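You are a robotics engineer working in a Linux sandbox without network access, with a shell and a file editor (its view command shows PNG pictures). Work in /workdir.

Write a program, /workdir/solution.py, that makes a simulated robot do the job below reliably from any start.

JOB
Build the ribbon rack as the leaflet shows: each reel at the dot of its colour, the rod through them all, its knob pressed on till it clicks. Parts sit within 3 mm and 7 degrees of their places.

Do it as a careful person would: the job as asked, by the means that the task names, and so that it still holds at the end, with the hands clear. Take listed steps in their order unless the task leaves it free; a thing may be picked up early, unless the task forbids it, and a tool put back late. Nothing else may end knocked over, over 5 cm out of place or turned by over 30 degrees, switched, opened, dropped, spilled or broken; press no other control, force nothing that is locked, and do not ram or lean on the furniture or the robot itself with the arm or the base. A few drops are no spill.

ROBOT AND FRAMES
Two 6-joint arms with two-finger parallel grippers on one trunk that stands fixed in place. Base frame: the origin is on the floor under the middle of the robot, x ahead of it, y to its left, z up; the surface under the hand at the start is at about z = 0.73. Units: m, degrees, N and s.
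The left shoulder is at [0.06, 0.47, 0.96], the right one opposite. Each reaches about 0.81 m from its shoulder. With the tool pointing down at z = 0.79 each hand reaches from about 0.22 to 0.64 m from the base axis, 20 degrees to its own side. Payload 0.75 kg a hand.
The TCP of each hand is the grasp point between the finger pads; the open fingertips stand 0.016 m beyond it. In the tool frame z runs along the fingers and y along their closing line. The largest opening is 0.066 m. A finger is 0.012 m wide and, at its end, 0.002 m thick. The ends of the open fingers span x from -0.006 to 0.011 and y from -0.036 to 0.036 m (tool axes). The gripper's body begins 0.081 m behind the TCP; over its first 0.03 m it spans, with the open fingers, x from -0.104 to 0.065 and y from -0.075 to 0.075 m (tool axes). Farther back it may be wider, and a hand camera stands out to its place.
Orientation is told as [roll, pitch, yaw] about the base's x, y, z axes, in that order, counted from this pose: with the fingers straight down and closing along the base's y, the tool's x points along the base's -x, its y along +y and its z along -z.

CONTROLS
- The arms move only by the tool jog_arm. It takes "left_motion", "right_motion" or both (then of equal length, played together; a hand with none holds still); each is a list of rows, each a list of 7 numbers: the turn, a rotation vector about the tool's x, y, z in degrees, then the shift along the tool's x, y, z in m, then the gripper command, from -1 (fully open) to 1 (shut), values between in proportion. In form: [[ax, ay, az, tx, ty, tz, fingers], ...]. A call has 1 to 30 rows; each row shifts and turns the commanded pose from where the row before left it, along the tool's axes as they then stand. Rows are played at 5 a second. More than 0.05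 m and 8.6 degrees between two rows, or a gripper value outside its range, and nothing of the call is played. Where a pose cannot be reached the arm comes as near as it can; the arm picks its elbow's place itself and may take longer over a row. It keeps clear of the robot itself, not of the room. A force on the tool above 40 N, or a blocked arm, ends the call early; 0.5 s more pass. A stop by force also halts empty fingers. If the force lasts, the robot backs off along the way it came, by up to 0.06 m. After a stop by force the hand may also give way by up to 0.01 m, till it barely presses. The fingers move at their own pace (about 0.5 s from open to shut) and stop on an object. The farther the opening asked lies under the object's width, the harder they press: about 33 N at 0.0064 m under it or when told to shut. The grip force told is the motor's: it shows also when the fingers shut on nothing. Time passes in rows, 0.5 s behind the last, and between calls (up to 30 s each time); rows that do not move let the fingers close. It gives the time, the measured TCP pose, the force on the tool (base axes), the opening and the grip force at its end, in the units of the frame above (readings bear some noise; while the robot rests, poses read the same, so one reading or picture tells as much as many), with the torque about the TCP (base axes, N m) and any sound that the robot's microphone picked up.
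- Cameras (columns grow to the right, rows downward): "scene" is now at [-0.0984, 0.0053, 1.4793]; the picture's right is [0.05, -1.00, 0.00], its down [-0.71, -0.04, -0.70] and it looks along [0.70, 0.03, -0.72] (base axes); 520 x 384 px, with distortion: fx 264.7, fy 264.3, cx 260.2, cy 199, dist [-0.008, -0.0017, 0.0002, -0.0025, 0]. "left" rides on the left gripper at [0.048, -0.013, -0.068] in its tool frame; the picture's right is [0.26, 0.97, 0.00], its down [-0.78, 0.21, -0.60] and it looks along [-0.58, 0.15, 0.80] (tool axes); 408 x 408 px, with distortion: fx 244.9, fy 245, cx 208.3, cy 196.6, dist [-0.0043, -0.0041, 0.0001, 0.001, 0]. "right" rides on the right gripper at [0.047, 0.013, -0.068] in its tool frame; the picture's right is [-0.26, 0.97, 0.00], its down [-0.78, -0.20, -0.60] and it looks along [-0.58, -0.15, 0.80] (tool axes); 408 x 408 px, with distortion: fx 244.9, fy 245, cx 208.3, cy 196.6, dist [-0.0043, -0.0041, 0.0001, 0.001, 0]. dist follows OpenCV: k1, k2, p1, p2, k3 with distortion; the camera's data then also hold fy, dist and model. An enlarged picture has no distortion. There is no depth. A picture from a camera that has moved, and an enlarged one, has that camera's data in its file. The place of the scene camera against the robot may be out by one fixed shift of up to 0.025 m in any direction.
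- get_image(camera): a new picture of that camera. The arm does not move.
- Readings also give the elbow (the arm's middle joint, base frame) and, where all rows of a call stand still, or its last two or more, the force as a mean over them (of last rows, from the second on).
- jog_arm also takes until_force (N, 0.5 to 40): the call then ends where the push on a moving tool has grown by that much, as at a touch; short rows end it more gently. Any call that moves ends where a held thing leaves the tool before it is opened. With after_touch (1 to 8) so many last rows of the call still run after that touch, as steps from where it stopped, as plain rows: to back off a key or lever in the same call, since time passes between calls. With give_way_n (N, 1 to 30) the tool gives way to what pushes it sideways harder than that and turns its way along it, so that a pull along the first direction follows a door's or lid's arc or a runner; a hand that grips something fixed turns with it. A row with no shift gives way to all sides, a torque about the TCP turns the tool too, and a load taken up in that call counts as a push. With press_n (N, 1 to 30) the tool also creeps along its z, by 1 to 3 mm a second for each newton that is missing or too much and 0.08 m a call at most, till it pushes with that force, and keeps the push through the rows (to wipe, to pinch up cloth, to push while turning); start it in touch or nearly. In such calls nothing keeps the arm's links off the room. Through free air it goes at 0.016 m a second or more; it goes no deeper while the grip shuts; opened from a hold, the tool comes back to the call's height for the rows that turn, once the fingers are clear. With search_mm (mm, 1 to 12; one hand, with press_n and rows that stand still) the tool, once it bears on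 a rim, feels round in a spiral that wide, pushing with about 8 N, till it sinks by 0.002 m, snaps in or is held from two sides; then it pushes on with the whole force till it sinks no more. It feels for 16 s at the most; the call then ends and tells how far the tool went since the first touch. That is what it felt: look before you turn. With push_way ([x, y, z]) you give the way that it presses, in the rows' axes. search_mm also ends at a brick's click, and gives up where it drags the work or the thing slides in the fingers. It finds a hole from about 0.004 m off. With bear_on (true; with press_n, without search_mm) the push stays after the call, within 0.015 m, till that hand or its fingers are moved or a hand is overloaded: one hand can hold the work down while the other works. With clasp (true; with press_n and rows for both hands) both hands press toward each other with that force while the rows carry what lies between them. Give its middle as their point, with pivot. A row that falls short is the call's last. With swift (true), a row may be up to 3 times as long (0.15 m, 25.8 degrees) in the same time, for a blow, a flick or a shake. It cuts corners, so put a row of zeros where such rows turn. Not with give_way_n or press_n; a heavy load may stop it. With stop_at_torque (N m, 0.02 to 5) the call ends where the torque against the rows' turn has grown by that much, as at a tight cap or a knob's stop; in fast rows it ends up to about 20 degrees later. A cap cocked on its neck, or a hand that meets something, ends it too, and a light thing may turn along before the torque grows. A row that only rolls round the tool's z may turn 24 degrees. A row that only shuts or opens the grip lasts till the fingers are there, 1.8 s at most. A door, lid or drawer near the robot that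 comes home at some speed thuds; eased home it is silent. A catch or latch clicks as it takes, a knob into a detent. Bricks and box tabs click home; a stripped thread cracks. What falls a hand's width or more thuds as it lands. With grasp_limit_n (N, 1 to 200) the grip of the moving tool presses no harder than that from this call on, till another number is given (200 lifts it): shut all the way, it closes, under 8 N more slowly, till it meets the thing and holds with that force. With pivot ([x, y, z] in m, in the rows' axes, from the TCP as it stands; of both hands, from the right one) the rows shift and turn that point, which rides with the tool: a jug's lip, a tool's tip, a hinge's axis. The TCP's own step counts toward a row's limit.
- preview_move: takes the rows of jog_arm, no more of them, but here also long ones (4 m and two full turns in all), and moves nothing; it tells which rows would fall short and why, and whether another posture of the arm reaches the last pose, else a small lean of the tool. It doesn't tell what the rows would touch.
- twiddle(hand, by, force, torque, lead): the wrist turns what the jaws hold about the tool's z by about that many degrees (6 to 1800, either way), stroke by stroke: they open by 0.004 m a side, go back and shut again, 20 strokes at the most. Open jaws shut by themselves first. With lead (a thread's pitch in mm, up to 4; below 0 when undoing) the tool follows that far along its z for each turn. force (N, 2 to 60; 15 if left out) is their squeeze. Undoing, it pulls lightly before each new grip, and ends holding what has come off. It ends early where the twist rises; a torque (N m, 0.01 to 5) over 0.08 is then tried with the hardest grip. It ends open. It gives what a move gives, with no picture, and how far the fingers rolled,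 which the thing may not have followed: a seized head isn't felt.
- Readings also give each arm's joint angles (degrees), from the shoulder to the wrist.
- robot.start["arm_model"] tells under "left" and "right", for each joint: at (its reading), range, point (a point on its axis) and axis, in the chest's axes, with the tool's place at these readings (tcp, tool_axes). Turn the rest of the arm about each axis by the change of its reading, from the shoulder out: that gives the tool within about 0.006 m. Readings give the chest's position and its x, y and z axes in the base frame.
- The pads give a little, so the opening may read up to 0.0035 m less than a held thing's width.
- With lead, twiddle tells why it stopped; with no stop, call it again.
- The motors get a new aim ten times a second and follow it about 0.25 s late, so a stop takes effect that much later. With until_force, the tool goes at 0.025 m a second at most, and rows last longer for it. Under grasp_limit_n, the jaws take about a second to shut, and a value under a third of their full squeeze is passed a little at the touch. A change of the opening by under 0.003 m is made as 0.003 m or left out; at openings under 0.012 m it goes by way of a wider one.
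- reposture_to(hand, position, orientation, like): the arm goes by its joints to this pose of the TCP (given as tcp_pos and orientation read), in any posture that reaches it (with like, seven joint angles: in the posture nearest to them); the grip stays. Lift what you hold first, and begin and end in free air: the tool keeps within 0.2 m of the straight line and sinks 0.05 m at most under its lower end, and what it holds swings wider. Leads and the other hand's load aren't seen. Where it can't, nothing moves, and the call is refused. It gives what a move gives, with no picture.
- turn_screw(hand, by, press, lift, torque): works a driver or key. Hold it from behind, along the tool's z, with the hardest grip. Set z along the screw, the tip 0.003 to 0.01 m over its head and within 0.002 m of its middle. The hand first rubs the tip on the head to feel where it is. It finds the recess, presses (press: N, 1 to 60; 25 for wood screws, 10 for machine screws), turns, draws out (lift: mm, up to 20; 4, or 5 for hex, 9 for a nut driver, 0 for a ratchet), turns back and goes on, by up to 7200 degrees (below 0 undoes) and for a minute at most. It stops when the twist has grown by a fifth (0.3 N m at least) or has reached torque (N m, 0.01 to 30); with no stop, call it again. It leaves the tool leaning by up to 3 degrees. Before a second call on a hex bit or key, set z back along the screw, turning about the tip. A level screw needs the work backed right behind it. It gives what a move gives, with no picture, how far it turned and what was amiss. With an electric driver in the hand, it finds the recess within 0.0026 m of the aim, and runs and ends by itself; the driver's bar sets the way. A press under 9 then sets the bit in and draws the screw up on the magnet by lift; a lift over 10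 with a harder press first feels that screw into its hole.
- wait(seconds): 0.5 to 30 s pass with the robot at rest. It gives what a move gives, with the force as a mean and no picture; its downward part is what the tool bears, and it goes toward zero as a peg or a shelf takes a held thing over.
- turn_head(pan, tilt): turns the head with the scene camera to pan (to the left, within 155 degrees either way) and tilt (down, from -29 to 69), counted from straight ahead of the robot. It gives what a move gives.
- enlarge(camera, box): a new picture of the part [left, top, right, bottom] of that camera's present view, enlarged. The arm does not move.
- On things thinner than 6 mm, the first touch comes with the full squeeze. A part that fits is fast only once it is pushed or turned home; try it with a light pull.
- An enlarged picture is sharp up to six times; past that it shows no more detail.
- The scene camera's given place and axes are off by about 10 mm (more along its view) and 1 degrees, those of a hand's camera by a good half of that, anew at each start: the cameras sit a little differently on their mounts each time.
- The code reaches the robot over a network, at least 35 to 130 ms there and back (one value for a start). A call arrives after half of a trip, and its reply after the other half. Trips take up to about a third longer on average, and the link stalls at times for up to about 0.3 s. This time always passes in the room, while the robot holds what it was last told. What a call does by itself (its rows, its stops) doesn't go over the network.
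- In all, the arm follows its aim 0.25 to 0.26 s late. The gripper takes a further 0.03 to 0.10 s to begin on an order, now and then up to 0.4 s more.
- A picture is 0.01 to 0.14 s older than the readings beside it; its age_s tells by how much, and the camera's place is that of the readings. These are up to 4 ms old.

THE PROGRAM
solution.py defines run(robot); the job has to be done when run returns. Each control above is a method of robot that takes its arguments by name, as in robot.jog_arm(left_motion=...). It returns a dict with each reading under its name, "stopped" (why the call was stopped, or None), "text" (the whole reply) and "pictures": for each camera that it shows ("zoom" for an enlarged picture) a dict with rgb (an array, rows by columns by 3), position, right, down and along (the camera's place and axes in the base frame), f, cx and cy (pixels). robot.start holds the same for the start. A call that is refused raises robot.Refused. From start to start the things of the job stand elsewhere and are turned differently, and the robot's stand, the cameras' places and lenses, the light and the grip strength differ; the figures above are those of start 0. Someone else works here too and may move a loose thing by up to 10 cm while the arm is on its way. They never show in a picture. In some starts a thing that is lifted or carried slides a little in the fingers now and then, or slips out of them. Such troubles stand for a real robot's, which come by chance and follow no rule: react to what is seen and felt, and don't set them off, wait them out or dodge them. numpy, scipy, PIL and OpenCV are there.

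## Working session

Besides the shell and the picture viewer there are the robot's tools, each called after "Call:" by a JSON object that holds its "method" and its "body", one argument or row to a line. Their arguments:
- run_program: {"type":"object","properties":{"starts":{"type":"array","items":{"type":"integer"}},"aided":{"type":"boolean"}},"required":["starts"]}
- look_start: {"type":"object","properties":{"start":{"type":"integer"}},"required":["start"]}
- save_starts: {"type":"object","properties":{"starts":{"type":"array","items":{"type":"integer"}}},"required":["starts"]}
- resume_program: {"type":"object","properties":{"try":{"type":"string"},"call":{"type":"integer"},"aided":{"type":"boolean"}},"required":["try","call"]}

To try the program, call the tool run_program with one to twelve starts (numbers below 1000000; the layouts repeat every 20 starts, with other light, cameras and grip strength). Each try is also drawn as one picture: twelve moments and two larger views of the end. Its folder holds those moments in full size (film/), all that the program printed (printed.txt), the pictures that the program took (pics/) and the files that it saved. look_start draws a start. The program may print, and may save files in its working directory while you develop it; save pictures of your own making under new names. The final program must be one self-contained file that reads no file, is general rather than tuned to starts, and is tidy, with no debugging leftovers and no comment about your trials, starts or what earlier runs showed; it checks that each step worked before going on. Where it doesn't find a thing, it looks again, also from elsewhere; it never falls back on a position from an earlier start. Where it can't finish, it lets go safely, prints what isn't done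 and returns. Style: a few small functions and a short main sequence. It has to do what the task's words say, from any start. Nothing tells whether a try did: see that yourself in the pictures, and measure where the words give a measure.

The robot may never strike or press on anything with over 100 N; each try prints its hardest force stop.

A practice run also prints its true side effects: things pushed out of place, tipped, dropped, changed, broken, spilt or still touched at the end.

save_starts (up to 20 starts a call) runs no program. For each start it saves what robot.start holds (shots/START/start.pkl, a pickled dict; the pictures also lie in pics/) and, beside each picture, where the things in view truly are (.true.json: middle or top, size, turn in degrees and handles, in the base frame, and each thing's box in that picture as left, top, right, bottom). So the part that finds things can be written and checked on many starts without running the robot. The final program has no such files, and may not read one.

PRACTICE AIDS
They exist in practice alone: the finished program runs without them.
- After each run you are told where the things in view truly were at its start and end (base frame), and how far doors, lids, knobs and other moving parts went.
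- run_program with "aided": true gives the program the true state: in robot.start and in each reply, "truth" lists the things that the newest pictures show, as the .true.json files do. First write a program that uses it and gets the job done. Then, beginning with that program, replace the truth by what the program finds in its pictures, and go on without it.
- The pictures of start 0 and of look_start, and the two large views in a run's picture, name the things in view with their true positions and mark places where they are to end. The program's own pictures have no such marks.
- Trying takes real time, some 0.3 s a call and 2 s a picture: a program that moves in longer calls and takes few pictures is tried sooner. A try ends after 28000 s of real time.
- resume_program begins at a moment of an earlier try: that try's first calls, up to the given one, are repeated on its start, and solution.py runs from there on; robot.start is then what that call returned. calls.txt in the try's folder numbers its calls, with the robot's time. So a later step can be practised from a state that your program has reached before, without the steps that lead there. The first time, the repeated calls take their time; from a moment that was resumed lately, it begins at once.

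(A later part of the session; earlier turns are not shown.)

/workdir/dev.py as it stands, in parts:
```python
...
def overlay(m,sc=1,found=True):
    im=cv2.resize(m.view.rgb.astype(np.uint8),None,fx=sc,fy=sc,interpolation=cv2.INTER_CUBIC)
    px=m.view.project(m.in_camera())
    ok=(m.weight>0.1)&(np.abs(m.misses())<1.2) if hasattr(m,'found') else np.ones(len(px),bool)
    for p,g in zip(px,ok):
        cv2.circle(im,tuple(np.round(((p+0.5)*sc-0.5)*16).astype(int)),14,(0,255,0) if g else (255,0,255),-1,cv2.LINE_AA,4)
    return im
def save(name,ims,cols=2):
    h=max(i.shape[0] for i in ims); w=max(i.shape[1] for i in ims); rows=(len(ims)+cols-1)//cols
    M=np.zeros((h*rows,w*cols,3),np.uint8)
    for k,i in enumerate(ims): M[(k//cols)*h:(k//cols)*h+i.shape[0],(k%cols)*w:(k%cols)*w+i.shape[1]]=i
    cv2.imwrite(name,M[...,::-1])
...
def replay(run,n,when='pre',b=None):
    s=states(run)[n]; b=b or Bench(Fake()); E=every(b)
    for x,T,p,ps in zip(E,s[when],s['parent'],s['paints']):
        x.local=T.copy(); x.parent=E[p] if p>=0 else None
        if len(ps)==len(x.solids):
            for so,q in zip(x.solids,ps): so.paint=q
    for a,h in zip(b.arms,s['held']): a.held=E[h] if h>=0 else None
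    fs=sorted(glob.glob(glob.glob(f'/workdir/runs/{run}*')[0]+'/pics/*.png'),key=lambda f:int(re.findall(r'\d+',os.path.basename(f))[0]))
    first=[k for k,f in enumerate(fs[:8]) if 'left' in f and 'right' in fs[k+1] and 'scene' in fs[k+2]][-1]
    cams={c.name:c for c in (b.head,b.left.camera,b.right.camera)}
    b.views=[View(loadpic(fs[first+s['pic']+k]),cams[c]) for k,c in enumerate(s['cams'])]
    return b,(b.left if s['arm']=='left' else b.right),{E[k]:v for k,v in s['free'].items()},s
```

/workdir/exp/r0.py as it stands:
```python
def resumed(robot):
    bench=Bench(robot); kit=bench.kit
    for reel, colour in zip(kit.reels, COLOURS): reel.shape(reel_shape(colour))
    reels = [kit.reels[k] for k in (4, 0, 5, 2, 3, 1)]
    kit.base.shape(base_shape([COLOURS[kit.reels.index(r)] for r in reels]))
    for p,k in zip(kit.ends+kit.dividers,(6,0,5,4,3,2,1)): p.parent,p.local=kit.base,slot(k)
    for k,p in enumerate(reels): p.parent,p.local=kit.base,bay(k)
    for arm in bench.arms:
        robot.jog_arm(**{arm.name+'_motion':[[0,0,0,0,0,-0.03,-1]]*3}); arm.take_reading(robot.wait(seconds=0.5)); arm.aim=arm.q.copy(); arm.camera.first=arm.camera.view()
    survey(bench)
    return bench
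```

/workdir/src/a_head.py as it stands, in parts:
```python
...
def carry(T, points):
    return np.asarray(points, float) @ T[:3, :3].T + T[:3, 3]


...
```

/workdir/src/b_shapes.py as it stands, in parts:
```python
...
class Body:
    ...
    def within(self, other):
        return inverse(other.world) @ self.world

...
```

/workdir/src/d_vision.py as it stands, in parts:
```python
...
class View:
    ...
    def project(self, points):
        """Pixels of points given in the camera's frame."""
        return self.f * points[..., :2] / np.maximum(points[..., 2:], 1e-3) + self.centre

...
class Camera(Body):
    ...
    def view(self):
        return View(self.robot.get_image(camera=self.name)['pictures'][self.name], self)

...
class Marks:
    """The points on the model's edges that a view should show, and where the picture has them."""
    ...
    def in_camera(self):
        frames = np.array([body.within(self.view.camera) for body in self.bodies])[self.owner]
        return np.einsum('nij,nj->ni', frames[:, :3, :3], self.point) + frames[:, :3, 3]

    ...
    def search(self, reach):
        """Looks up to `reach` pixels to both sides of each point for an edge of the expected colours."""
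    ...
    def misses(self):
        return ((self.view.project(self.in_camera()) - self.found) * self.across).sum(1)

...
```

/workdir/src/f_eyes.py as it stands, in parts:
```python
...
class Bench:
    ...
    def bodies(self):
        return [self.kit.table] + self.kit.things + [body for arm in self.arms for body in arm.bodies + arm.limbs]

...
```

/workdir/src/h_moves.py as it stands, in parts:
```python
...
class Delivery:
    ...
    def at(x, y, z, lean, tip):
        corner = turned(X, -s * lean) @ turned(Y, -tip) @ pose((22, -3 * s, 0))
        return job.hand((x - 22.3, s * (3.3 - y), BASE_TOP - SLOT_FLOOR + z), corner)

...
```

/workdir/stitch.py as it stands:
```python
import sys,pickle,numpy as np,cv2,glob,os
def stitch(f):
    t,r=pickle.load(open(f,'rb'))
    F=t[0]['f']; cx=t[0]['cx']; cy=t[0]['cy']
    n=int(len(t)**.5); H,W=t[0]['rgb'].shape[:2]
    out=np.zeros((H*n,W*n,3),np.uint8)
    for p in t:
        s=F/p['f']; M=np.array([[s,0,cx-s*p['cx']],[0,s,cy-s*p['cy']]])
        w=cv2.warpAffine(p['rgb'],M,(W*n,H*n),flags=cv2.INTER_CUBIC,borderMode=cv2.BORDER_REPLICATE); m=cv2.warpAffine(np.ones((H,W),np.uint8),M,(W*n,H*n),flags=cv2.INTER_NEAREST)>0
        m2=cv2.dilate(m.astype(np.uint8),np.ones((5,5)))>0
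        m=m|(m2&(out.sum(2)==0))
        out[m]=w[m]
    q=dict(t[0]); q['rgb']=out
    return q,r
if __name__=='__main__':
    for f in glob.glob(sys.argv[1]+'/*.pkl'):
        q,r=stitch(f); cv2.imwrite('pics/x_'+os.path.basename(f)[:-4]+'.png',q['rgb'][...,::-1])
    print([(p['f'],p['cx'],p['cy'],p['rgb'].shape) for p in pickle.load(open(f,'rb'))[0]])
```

View /workdir/pics/m1.png

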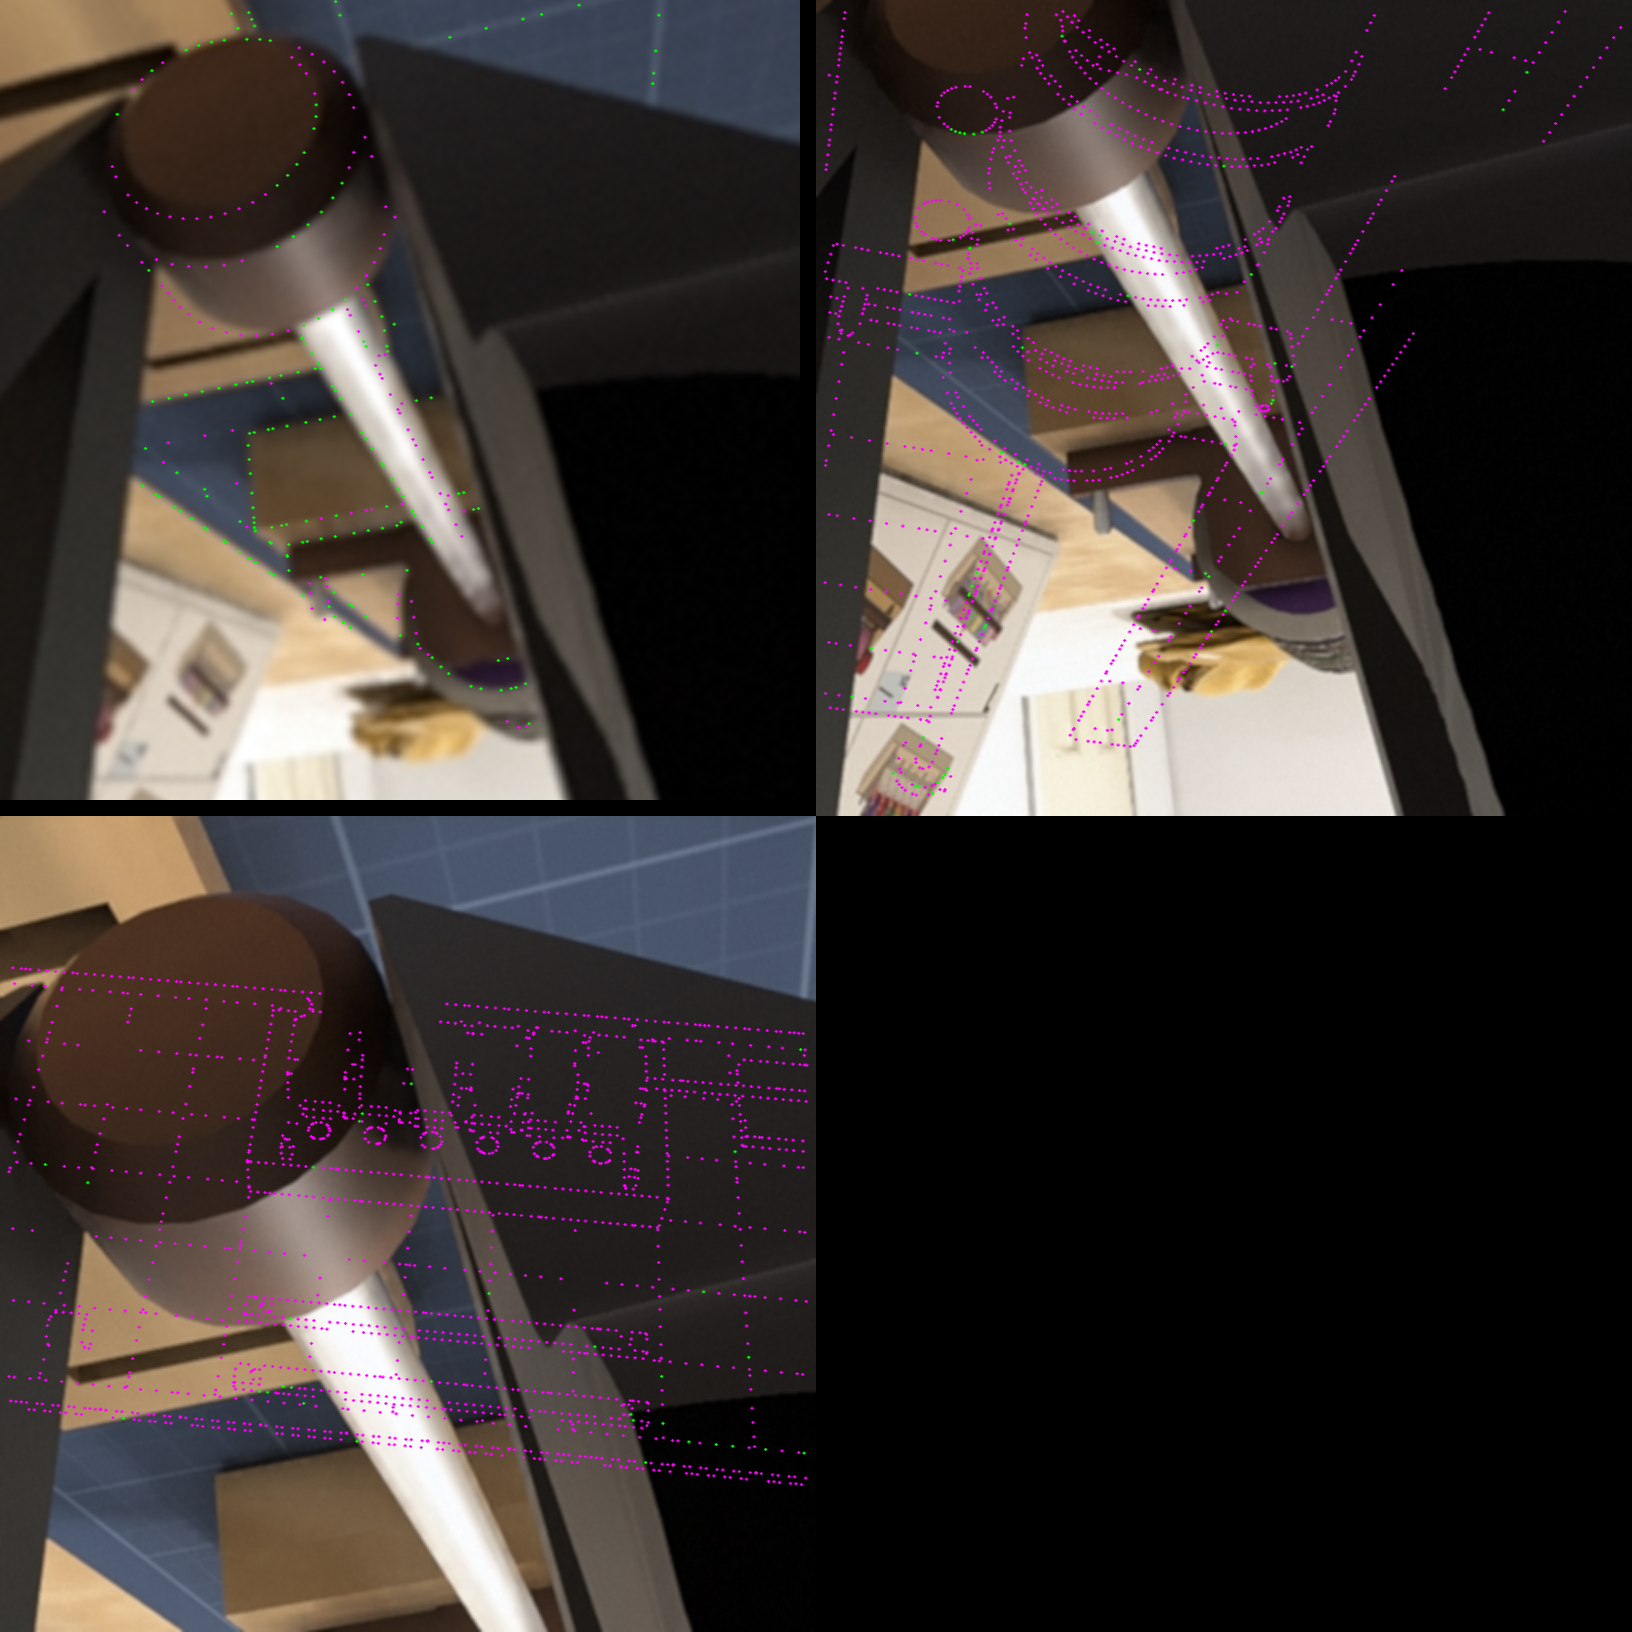

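```bash
cd /workdir && ls runs/021_start2/pics/*.png | head -9 | xargs -n1 basename | tr '\n' ' '; sed -i "s/if 'left' in f and 'right' in fs\[k+1\] and 'scene' in fs\[k+2\]\]\[-1\]/if 'left' in f and 'right' in fs[k+1] and 'scene' in fs[k+2]][0]/" dev.py; cat > t14.py <<'E'
exec(open('dev.py').read())
b,arm,free,s=replay('021',16,'post')
ms=[Marks(v,b.bodies,b.kit.things) for v in b.views]
for m in ms: m.search(3)
k=b.bodies.index(b.kit.rod)
for m in ms:
    sel=(m.owner==k)&(m.point[:,1]>-100)&(m.point[:,1]<110); at=m.in_camera()[sel]; T=b.kit.rod.within(m.view.camera)
    axis=m.view.project(carry(T,m.point[sel]*(0,1,0))); out=np.sign(((m.view.project(at)-axis)*m.across[sel]).sum(1))
    mm=-m.misses()[sel]*out*at[:,2]/m.view.f; side=np.sign((m.view.project(at)-axis)@(1,0.7))
    print(m.view.camera.name,[(np.round(np.percentile(mm[side==q],(20,50,80)),2),(side==q).sum()) for q in (-1,1)])
save('pics/m1.png',[overlay(ms[1],2),overlay(ms[2],2)[:,:816]],2)
E
python3 t14.py
```

```text
603_zoom.png 605_left.png 606_right.png 607_scene.png 610_left.png 613_right.png 614_scene.png 616_left.png 618_left.png right [(array([0.29, 0.33, 0.45]), np.int64(19)), (array([0.99, 1.74, 1.94]), np.int64(22))]
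left [(array([0.94, 1.02, 1.12]), np.int64(50)), (array([-0.02,  0.  ,  0.04]), np.int64(59))]
scene [(array([0.  , 0.13, 0.26]), np.int64(73)), (array([0.09, 0.61, 1.6 ]), np.int64(73))]
```

View /workdir/pics/m1.png

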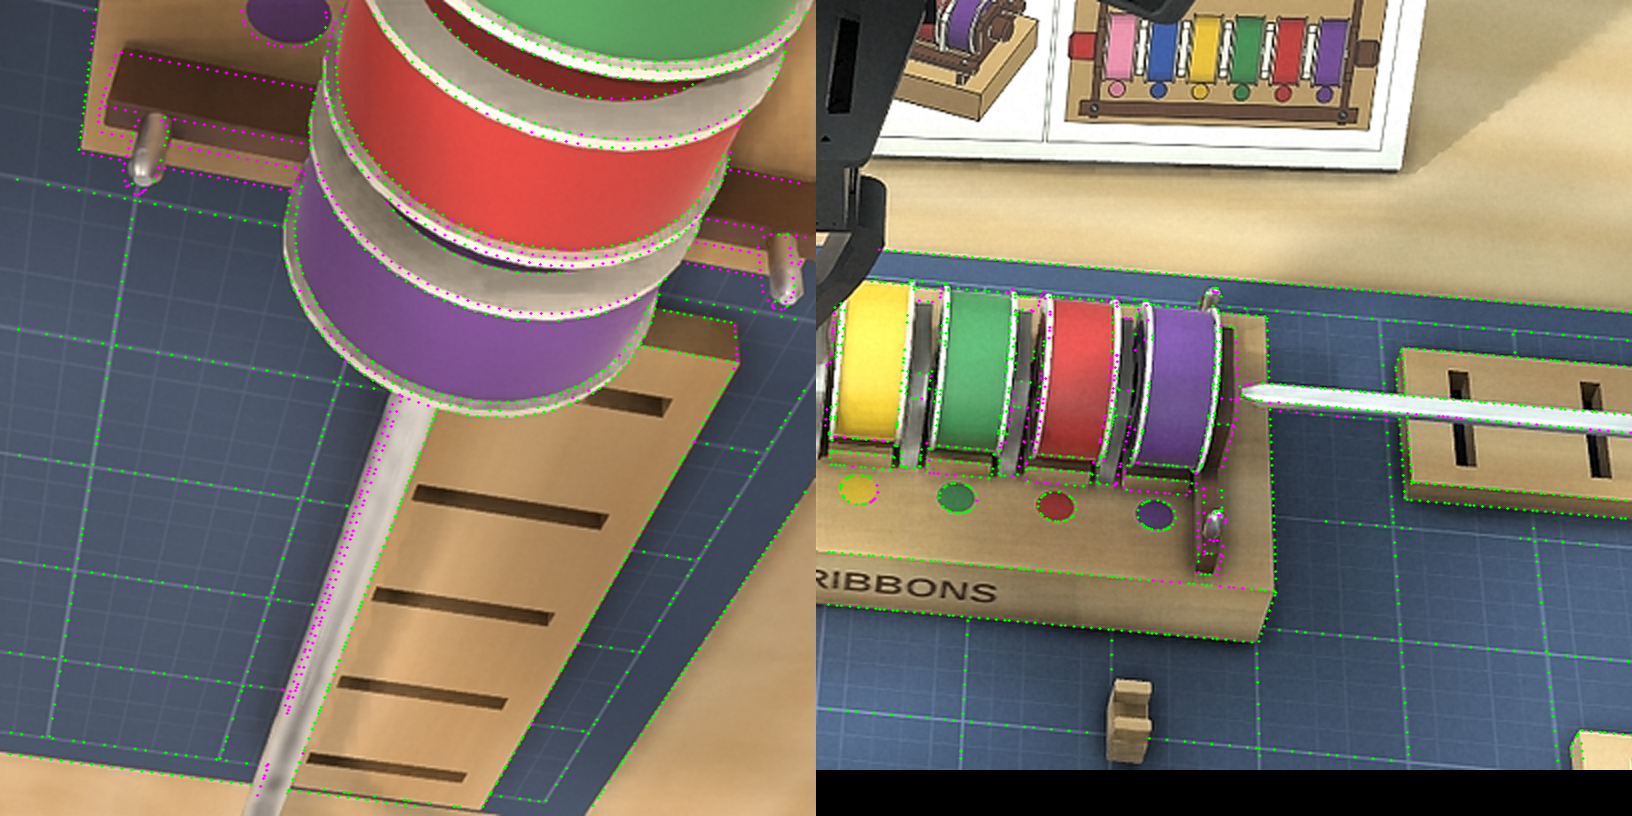

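```bash
cd /workdir; ls; ls src exp runs; wc -l src/*; cat build.sh d.sh r.sh
```

```text
Cr.pkl
F.json
P.json
__pycache__
build.sh
calib.py
calib2.py
calib3.py
cams.pkl
d.sh
dev.py
e1.pkl
exp
kin0.py
mont.py
pics
r.sh
runs
shots
solution.py
src
start0
stitch.py
t1.py
t10.py
t11.py
t12.py
t13.py
t14.py
t2.py
t3.py
t4.py
t5.py
t6.py
t7.py
t8.py
t9.py
x.sh
xlib.py
exp:
common.py
debug.py
e1.py
e2.py
e3.py
e4.py
e5.py
e6.py
e7.py
r0.py
r1.py
r2.py

runs:
002_start1
003_start0
004_start2
005_start2
006_start4
007_start4
008_start4
009_start4
010_start4
011_start4
012_start4
013_start4
014_start4
015_start4
016_start4
017_start4
018_start2
019_start2
020_start2
021_start2

src:
a_head.py
b_shapes.py
c_kit.py
d_vision.py
e_arm.py
f_eyes.py
g_plan.py
h_moves.py
z_main.py
   60 src/a_head.py
  121 src/b_shapes.py
  134 src/c_kit.py
  251 src/d_vision.py
  228 src/e_arm.py
   70 src/f_eyes.py
   55 src/g_plan.py
  223 src/h_moves.py
   49 src/z_main.py
 1191 total
#!/bin/sh
# usage: build.sh [tail file]  (default: src/z_main.py)
cd /workdir; cat src/[a-y]_*.py ${1:-src/z_main.py} > solution.py; python3 -m py_compile solution.py
#!/bin/sh
cd /workdir; cat ${1:-src/z_main.py} exp/debug.py > /tmp/t.py; ./build.sh /tmp/t.py
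#!/bin/sh
cd /workdir; cat src/z_main.py exp/r0.py exp/$1.py > /tmp/u.py; ./d.sh /tmp/u.py
```

```bash
cd /workdir; cat src/a_head* src/b_shapes* src/c_kit*
```

```text
"""Builds the ribbon rack: ends, dividers, reels, rod, knob and rails, in the leaflet's order.

The arms' own readings are too coarse for the fits, so every grasp and placement is steered by
eye: 3-D models of the mat, the parts and the fingers are fitted to the edges in the pictures.
Lengths are in millimetres and angles in degrees, except where the robot's controls are called.
"""
from collections import namedtuple
from functools import cache

import cv2
import numpy as np
from scipy.optimize import linear_sum_assignment
from scipy.spatial import ConvexHull
from scipy.spatial.transform import Rotation

X, Y, Z = np.eye(3)


# ---------------------------------------------------------------- poses

def pose(at=(0, 0, 0), turn=(0, 0, 0)):
    """A 4 x 4 pose from a position and a rotation vector."""
    T = np.eye(4)
    T[:3, :3] = cv2.Rodrigues(np.radians(np.array(turn, float)))[0]
    T[:3, 3] = at
    return T


def turned(axis, angle):
    return pose(turn=np.asarray(axis) * angle)


def raised(T, height):
    return pose(height * Z) @ T


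def backed(T, way):
    return T @ pose(-way * Z)


def inverse(T):
    out = np.eye(4)
    out[:3, :3] = T[:3, :3].T
    out[:3, 3] = -T[:3, :3].T @ T[:3, 3]
    return out


def carry(T, points):
    return np.asarray(points, float) @ T[:3, :3].T + T[:3, 3]


def twist(T):
    """Position and rotation vector of a pose, as six numbers."""
    return np.r_[T[:3, 3], Rotation.from_matrix(T[:3, :3]).as_rotvec(degrees=True)]


def unit(v):
    return v / np.maximum(np.linalg.norm(v, axis=-1, keepdims=True), 1e-9)


# ---------------------------------------------------------------- shapes

PAINTS = {
    'unknown': (128, 128, 128), 'mat': (72, 88, 122), 'wood': (225, 178, 120), 'slot': (85, 60, 35),
    'white': (220, 210, 200), 'brown': (135, 82, 55), 'steel': (205, 200, 200), 'black': (42, 38, 38),
    'hole': (128, 128, 128), 'dot': (128, 128, 128), 'red': (205, 52, 48), 'pink': (235, 145, 185),
    'yellow': (230, 180, 50), 'green': (55, 140, 80), 'blue': (45, 85, 175), 'purple': (125, 68, 165),
}
PAINT_NAMES = list(PAINTS)
PAINT_RGB = np.array(list(PAINTS.values()), float)
UNKNOWN, MAT, HOLE, DOT = (PAINT_NAMES.index(n) for n in ('unknown', 'mat', 'hole', 'dot'))


class Solid:
    """A convex piece of one colour, with points along its edges."""

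    def __init__(self, corners, paint, spacing=1.5):
        corners = np.array(corners, float)
        hull = ConvexHull(corners)
        self.paint = PAINT_NAMES.index(paint)
        self.corners = corners[hull.vertices]
        self.planes = hull.equations[np.unique(hull.equations.round(4) + 0.0, axis=0, return_index=True)[1]]
        self.middle = (corners.min(0) + corners.max(0)) / 2
        self.radius = np.linalg.norm(corners - self.middle, axis=1).max()
        edges = []
        for i, face in enumerate(hull.simplices):
            for k, j in enumerate(hull.neighbors[i]):
                first, second = hull.equations[i, :3], hull.equations[j, :3]
                if j < i or first @ second > 0.9999:
                    continue
                a, b = corners[np.delete(face, k)]
                length = np.linalg.norm(b - a)
                if length > 0.5:
                    n = int(np.ceil(length / spacing))
                    points = a + np.outer((np.arange(n) + 0.5) / n, b - a)
                    edges.append(np.c_[points, np.tile(np.r_[(b - a) / length, first, second], (n, 1))])
        self.edges = np.vstack(edges)
        self.cloud = np.vstack([self.corners, self.edges[:, :3]])
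        self.cloud = self.cloud[np.unique(np.floor(self.cloud / 4), axis=0, return_index=True)[1]]

    def hit(self, eye, rays):
        """Distances along the rays to the solid, and the faces that they meet."""
        slope = rays @ self.planes[:, :3].T
        with np.errstate(divide='ignore', invalid='ignore'):
            t = -(self.planes[:, :3] @ eye + self.planes[:, 3]) / slope
        entries = np.where(slope < 0, t, -np.inf)
        face = entries.argmax(1)
        near = entries[np.arange(len(rays)), face]
        far = np.where(slope >= 0, t, np.inf).min(1)
        return np.where((near < far) & (near > 0), near, np.inf), face


def box(xs, ys, zs, paint, spacing=1.5):
    return Solid([(x, y, z) for x in xs for y in ys for z in zs], paint, spacing)


def prism(outline, ys, paint):
    """An outline in x and z, drawn out along y."""
    return Solid([(x, y, z) for x, z in outline for y in ys], paint)


def lathe(profile, paint, axis='y', at=(0, 0, 0), sides=32):
    """A round piece from (place along the axis, radius) pairs."""
    a = (np.arange(sides) + 0.5) * 2 * np.pi / sides
    grow = 2 / (1 + np.cos(np.pi / sides))
    points = np.vstack([np.c_[r * grow * np.cos(a), np.full(sides, s), r * grow * np.sin(a)] for s, r in profile])
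    return Solid((points if axis == 'y' else points[:, [0, 2, 1]]) + at, paint)


class Body:
    """A rigid thing that rides on its parent."""

    def __init__(self, name, solids=(), parent=None, local=None):
        self.name, self.parent = name, parent
        self.local = np.eye(4) if local is None else local
        self.shape(solids)

    def shape(self, solids):
        self.solids = list(solids)
        drawn = [s.edges for s in self.solids if s.paint != UNKNOWN]
        self.edges = np.vstack(drawn) if drawn else np.zeros((0, 12))
        self.middles = np.array([s.middle for s in self.solids]).reshape(-1, 3)
        self.radii = np.array([s.radius for s in self.solids])

    @property
    def world(self):
        return self.local if self.parent is None else self.parent.world @ self.local

    def within(self, other):
        return inverse(other.world) @ self.world

    def ride_on(self, parent):
        self.local, self.parent = self.within(parent), parent

    def rides_on(self, other):
        return self is other or (self.parent is not None and self.parent.rides_on(other))


class Bulk:
    """Bodies frozen in one frame, to measure how near they come to others."""

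    def __init__(self, bodies, frame=np.eye(4)):
        placed = [(inverse(frame) @ body.world, solid) for body in bodies for solid in body.solids]
        self.planes = [solid.planes @ inverse(T) for T, solid in placed]
        self.middles = np.array([carry(T, solid.middle) for T, solid in placed])
        self.radii = np.array([solid.radius for _, solid in placed])
        self.corners = np.vstack([carry(T, solid.corners[::len(solid.corners) // 24 + 1]) for T, solid in placed])
        self.cloud = np.vstack([carry(T, solid.cloud) for T, solid in placed])

    def distance(self, points, most):
        squares = (points ** 2).sum(1) - 2 * self.middles @ points.T + (self.middles ** 2).sum(1)[:, None]
        near = squares < (self.radii[:, None] + most) ** 2
        for k in np.flatnonzero(near.any(1)):
            most = min(most, (points[near[k]] @ self.planes[k][:, :3].T + self.planes[k][:, 3]).max(1).min())
        return most

    def gap(self, T, other, most=12):
        """The distance to the other bulk when this one's frame is at T, up to `most`."""
        return self.distance(carry(inverse(T), other.cloud), other.distance(carry(T, self.corners), most))


# ---------------------------------------------------------------- the kit

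MAT_HEIGHT = 739.0
SLOT_PITCH, SLOT_FLOOR, BASE_TOP, AXLE = 34.0, 20.0, 32.0, 60.0
ROD_TIP, ROD_NECK, ROD_BUTT = 122.0, -104.0, -122.0
COLOURS = ('red', 'pink', 'yellow', 'blue', 'purple', 'green')


def plate_shape(paint):
    outline = [(-22, 0), (22, 0), (22, 48), (16, 54), (-16, 54), (-22, 48)]
    return [prism(outline, (-3, 3), paint), lathe([(-3.05, 4.9), (3.05, 4.9)], 'hole', at=(0, 0, 40), sides=20)]


def end_shape():
    pins = [lathe([(24, 2.5), (33, 2.5), (36, 1.2)], 'steel', 'z', (x, 0, 0), 12) for x in (-50, 50)]
    return plate_shape('brown') + [box((-58, 58), (-3, 3), (12.6, 24), 'brown')] + pins


def reel_shape(colour):
    flanges = [lathe([(y * 12, 28), (y * 10.4, 28)], 'white') for y in (-1, 1)]
    rings = [lathe([(-12 - out, r), (12 + out, r)], paint)
             for out, r, paint in ((0.04, 21.9, colour), (0.08, 14, 'white'), (0.12, 8, 'hole'))]
    return flanges + [lathe([(-10.4, 26.7), (10.4, 26.7)], colour)] + rings


def rod_shape():
    return [lathe([(ROD_NECK, 3), (ROD_TIP - 6, 3), (ROD_TIP, 1.1)], 'steel', sides=16),
            lathe([(ROD_BUTT, 8.5), (ROD_BUTT + 3, 11), (ROD_NECK - 2, 11), (ROD_NECK, 9)], 'brown', sides=24)]


def knob_shape():
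    return [lathe([(-11, 10), (-10, 11), (8, 11), (11, 8)], 'red', sides=24)]


def rail_shape():
    holes = [lathe([(-4.05, 3.5), (4.05, 3.5)], 'hole', 'z', (0, y, 0), 16) for y in (-102, 102)]
    return [box((-6, 6), (-114, 114), (-4, 4), 'brown')] + holes


def base_shape(dots=('dot',) * 6):
    solids = [box((-62, 62), (-125, 125), (2, BASE_TOP), 'wood')]
    solids += [box((-22.3, 22.3), slot_y(k) + np.array([-3.3, 3.3]), (31.9, 32.05), 'slot') for k in range(7)]
    for k, paint in enumerate(dots):
        y = slot_y(k + 0.5)
        solids.append(lathe([(31.9, 6.5), (32.05, 6.5)], paint, 'z', (-34, y, 0), 20))
        solids += [prism([(s * 9.5, 32), (s * 24, 32), (s * 24, 39.3), (s * 20.8, 39.3)], (y - 11, y + 11), 'wood')
                   for s in (-1, 1)]
    return solids


def slot_y(k):
    return (k - 3) * SLOT_PITCH


def mat_body():
    """The mat with its grid and the holders; the origin is in the middle of its top."""
    solids = [box((-164.7, 164.7), (-439.7, 439.7), zs, paint, 3) for zs, paint in (((-0.8, 0), 'mat'), ((-9, -0.8), 'wood'))]
    solids += [box((63.2, 127.2), (-411.8, -179.8), (0, 10), 'wood'), box((-101.8, -37.8), (-359.9, -229.9), (0, 10), 'wood')]
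    solids += [box((-62, -38), (y - 7, y + 7), (0, 18), 'unknown') for y in (-76, 70)]
    solids += [box((x - 8, x + 8), (y - 6, y + 6), (0, 7), 'unknown') for x in (-97.7, -141.9) for y in (-60, 60)]
    solids += [box((x - 22, x + 22), (y - 12, y + 12), (0, 7), 'unknown') for x, y in REEL_STANDS]
    solids.append(box((-138, -110), (201, 221), (0, 5), 'unknown'))
    mat = Body('mat', solids, local=pose((400, 0, MAT_HEIGHT)))
    grid = [(x, y, 0, *Y, *Z, *Z) for x in range(-150, 151, 50) for y in range(-424, 425, 3)]
    grid += [(x, y, 0, *X, *Z, *Z) for y in range(-425, 426, 50) for x in range(-149, 150, 3)]
    mat.edges = np.vstack([mat.edges, grid])
    return mat


REEL_STANDS = [(x, y) for x in (-40.5, 84.5) for y in (230.3, 305.3, 380.3)]


FINGERS_DOWN = np.diag([-1.0, 1.0, -1.0, 1.0])
Grip = namedtuple('Grip', 'pose across opening cost')


def grip(point, depth, heading, tilt, widths, cost, lean=0):
    """The fingertips `depth` beyond a point of a part; at heading 0 they close along the part's y."""
    hand = pose(point) @ turned(Z, heading) @ turned(X, lean) @ turned(Y, -tilt) @ FINGERS_DOWN
    return Grip(hand @ pose((-2.8, 0, depth - 16)), *widths, cost)


class Part(Body):
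    """A piece of the kit, with the ways to hold it and the turns that leave it looking the same."""

    def __init__(self, name, solids, mat, at, grips, spins=1, reversible=True):
        super().__init__(name, solids, mat, pose(at))
        self.grips = grips
        self.turns = np.array([turned(Y, 360 * k / spins) @ turned(Z, 180 * n)
                               for k in range(spins) for n in range(1 + reversible)])


PLATE_GRIPS = [grip((0, 0, 30), 0, 0, t, (6, 20), ((t - 35) / 25) ** 2) for t in (0, 10, 20, 28, 35, 42, 50, 57)]
REEL_GRIPS = [grip((0, 0, 0), 8, 90, t, (54, 66), ((t - 10) / 40) ** 2) for t in range(-40, 41, 8)]
ROD_GRIPS = [grip((0, -115, 0), 7, 90, t, (22, 32), ((t - 25) / 20) ** 2) for t in (12, 18, 25, 32, 40)]
KNOB_GRIPS = [grip((0, 1, 0), 6, -90, t, (22, 32), ((t - 45) / 20) ** 2) for t in (15, 25, 35, 45)]
RAIL_GRIPS = [grip((0, y, 0), 3, 90, t, (12, 18), (y / 90) ** 2 + (t / 40) ** 2 + lean / 5, lean)
              for y in (0, -40, -75, -105) for t in (0, 15, 25, 35, 42) for lean in (0, 8)]


class Kit:
    """Every thing of the job, first where the mat's holders would have it."""

    def __init__(self):
        self.mat = mat = mat_body()
        leaflet = prism([(200, -9), (330, -9), (330, 260), (290, 260)], (-290, 290), 'unknown')
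        self.table = Body('table', [box((-185, 200), (-470, 460), (-40, -9), 'wood', 500), leaflet], mat)
        self.base = Body('base', base_shape(), mat, pose((70, 0, 0)))
        self.ends = [Part('end', end_shape(), mat, (-69.8, y, 0), PLATE_GRIPS) for y in (-249.9, -339.9)]
        self.dividers = [Part('divider', plate_shape('white'), mat, (95.2, -199.8 - 48 * k, 0), PLATE_GRIPS)
                         for k in range(5)]
        self.reels = [Part('reel', reel_shape('dot'), mat, (x, y, 28), REEL_GRIPS, 48) for x, y in REEL_STANDS]
        self.rod = Part('rod', rod_shape(), mat, (-50.4, -0.5, 16.5), ROD_GRIPS, 36, False)
        self.knob = Part('knob', knob_shape(), mat, (-124, 211.4, 11), KNOB_GRIPS, 36, False)
        self.rails = [Part('rail', rail_shape(), mat, (x, 0, 11), RAIL_GRIPS, 2) for x in (-97.7, -141.9)]
        self.parts = self.ends + self.dividers + self.reels + [self.rod, self.knob] + self.rails
        self.things = [mat, self.base] + self.parts


def finger_shape(side):
    """One finger, with its tip's inner face at y = 0."""
    corners = [(x, y, 16) for x in (-2.1, 7.8) for y in (-0.1, 1.7)]
    corners += [(19, 5.8, -45.6), (19.9, 29.5, -46.1), (-23.3, 5.8, -42.6), (-23.3, 29.5, -42.6)]
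    return [Solid(np.array(corners) * (1, side, 1), 'black', 1.0),
            lathe([(side * 7, 13), (side * 34, 13)], 'unknown', at=(17, 0, -49), sides=10),
            box((-25, 22), (side * 7, side * 40), (-81, -42), 'unknown')]


def palm_shape():
    """The gripper's body, its bracket, the camera and the wrist, in the tool's frame."""
    return [box((-30, 35), (-75, 75), (-150, -81), 'unknown'), box((-106, -30), (-26, 26), (-150, -81), 'unknown'),
            box((35, 66), (-30, 30), (-105, -60), 'unknown'), box((-35, 35), (-35, 35), (-235, -150), 'unknown')]
```

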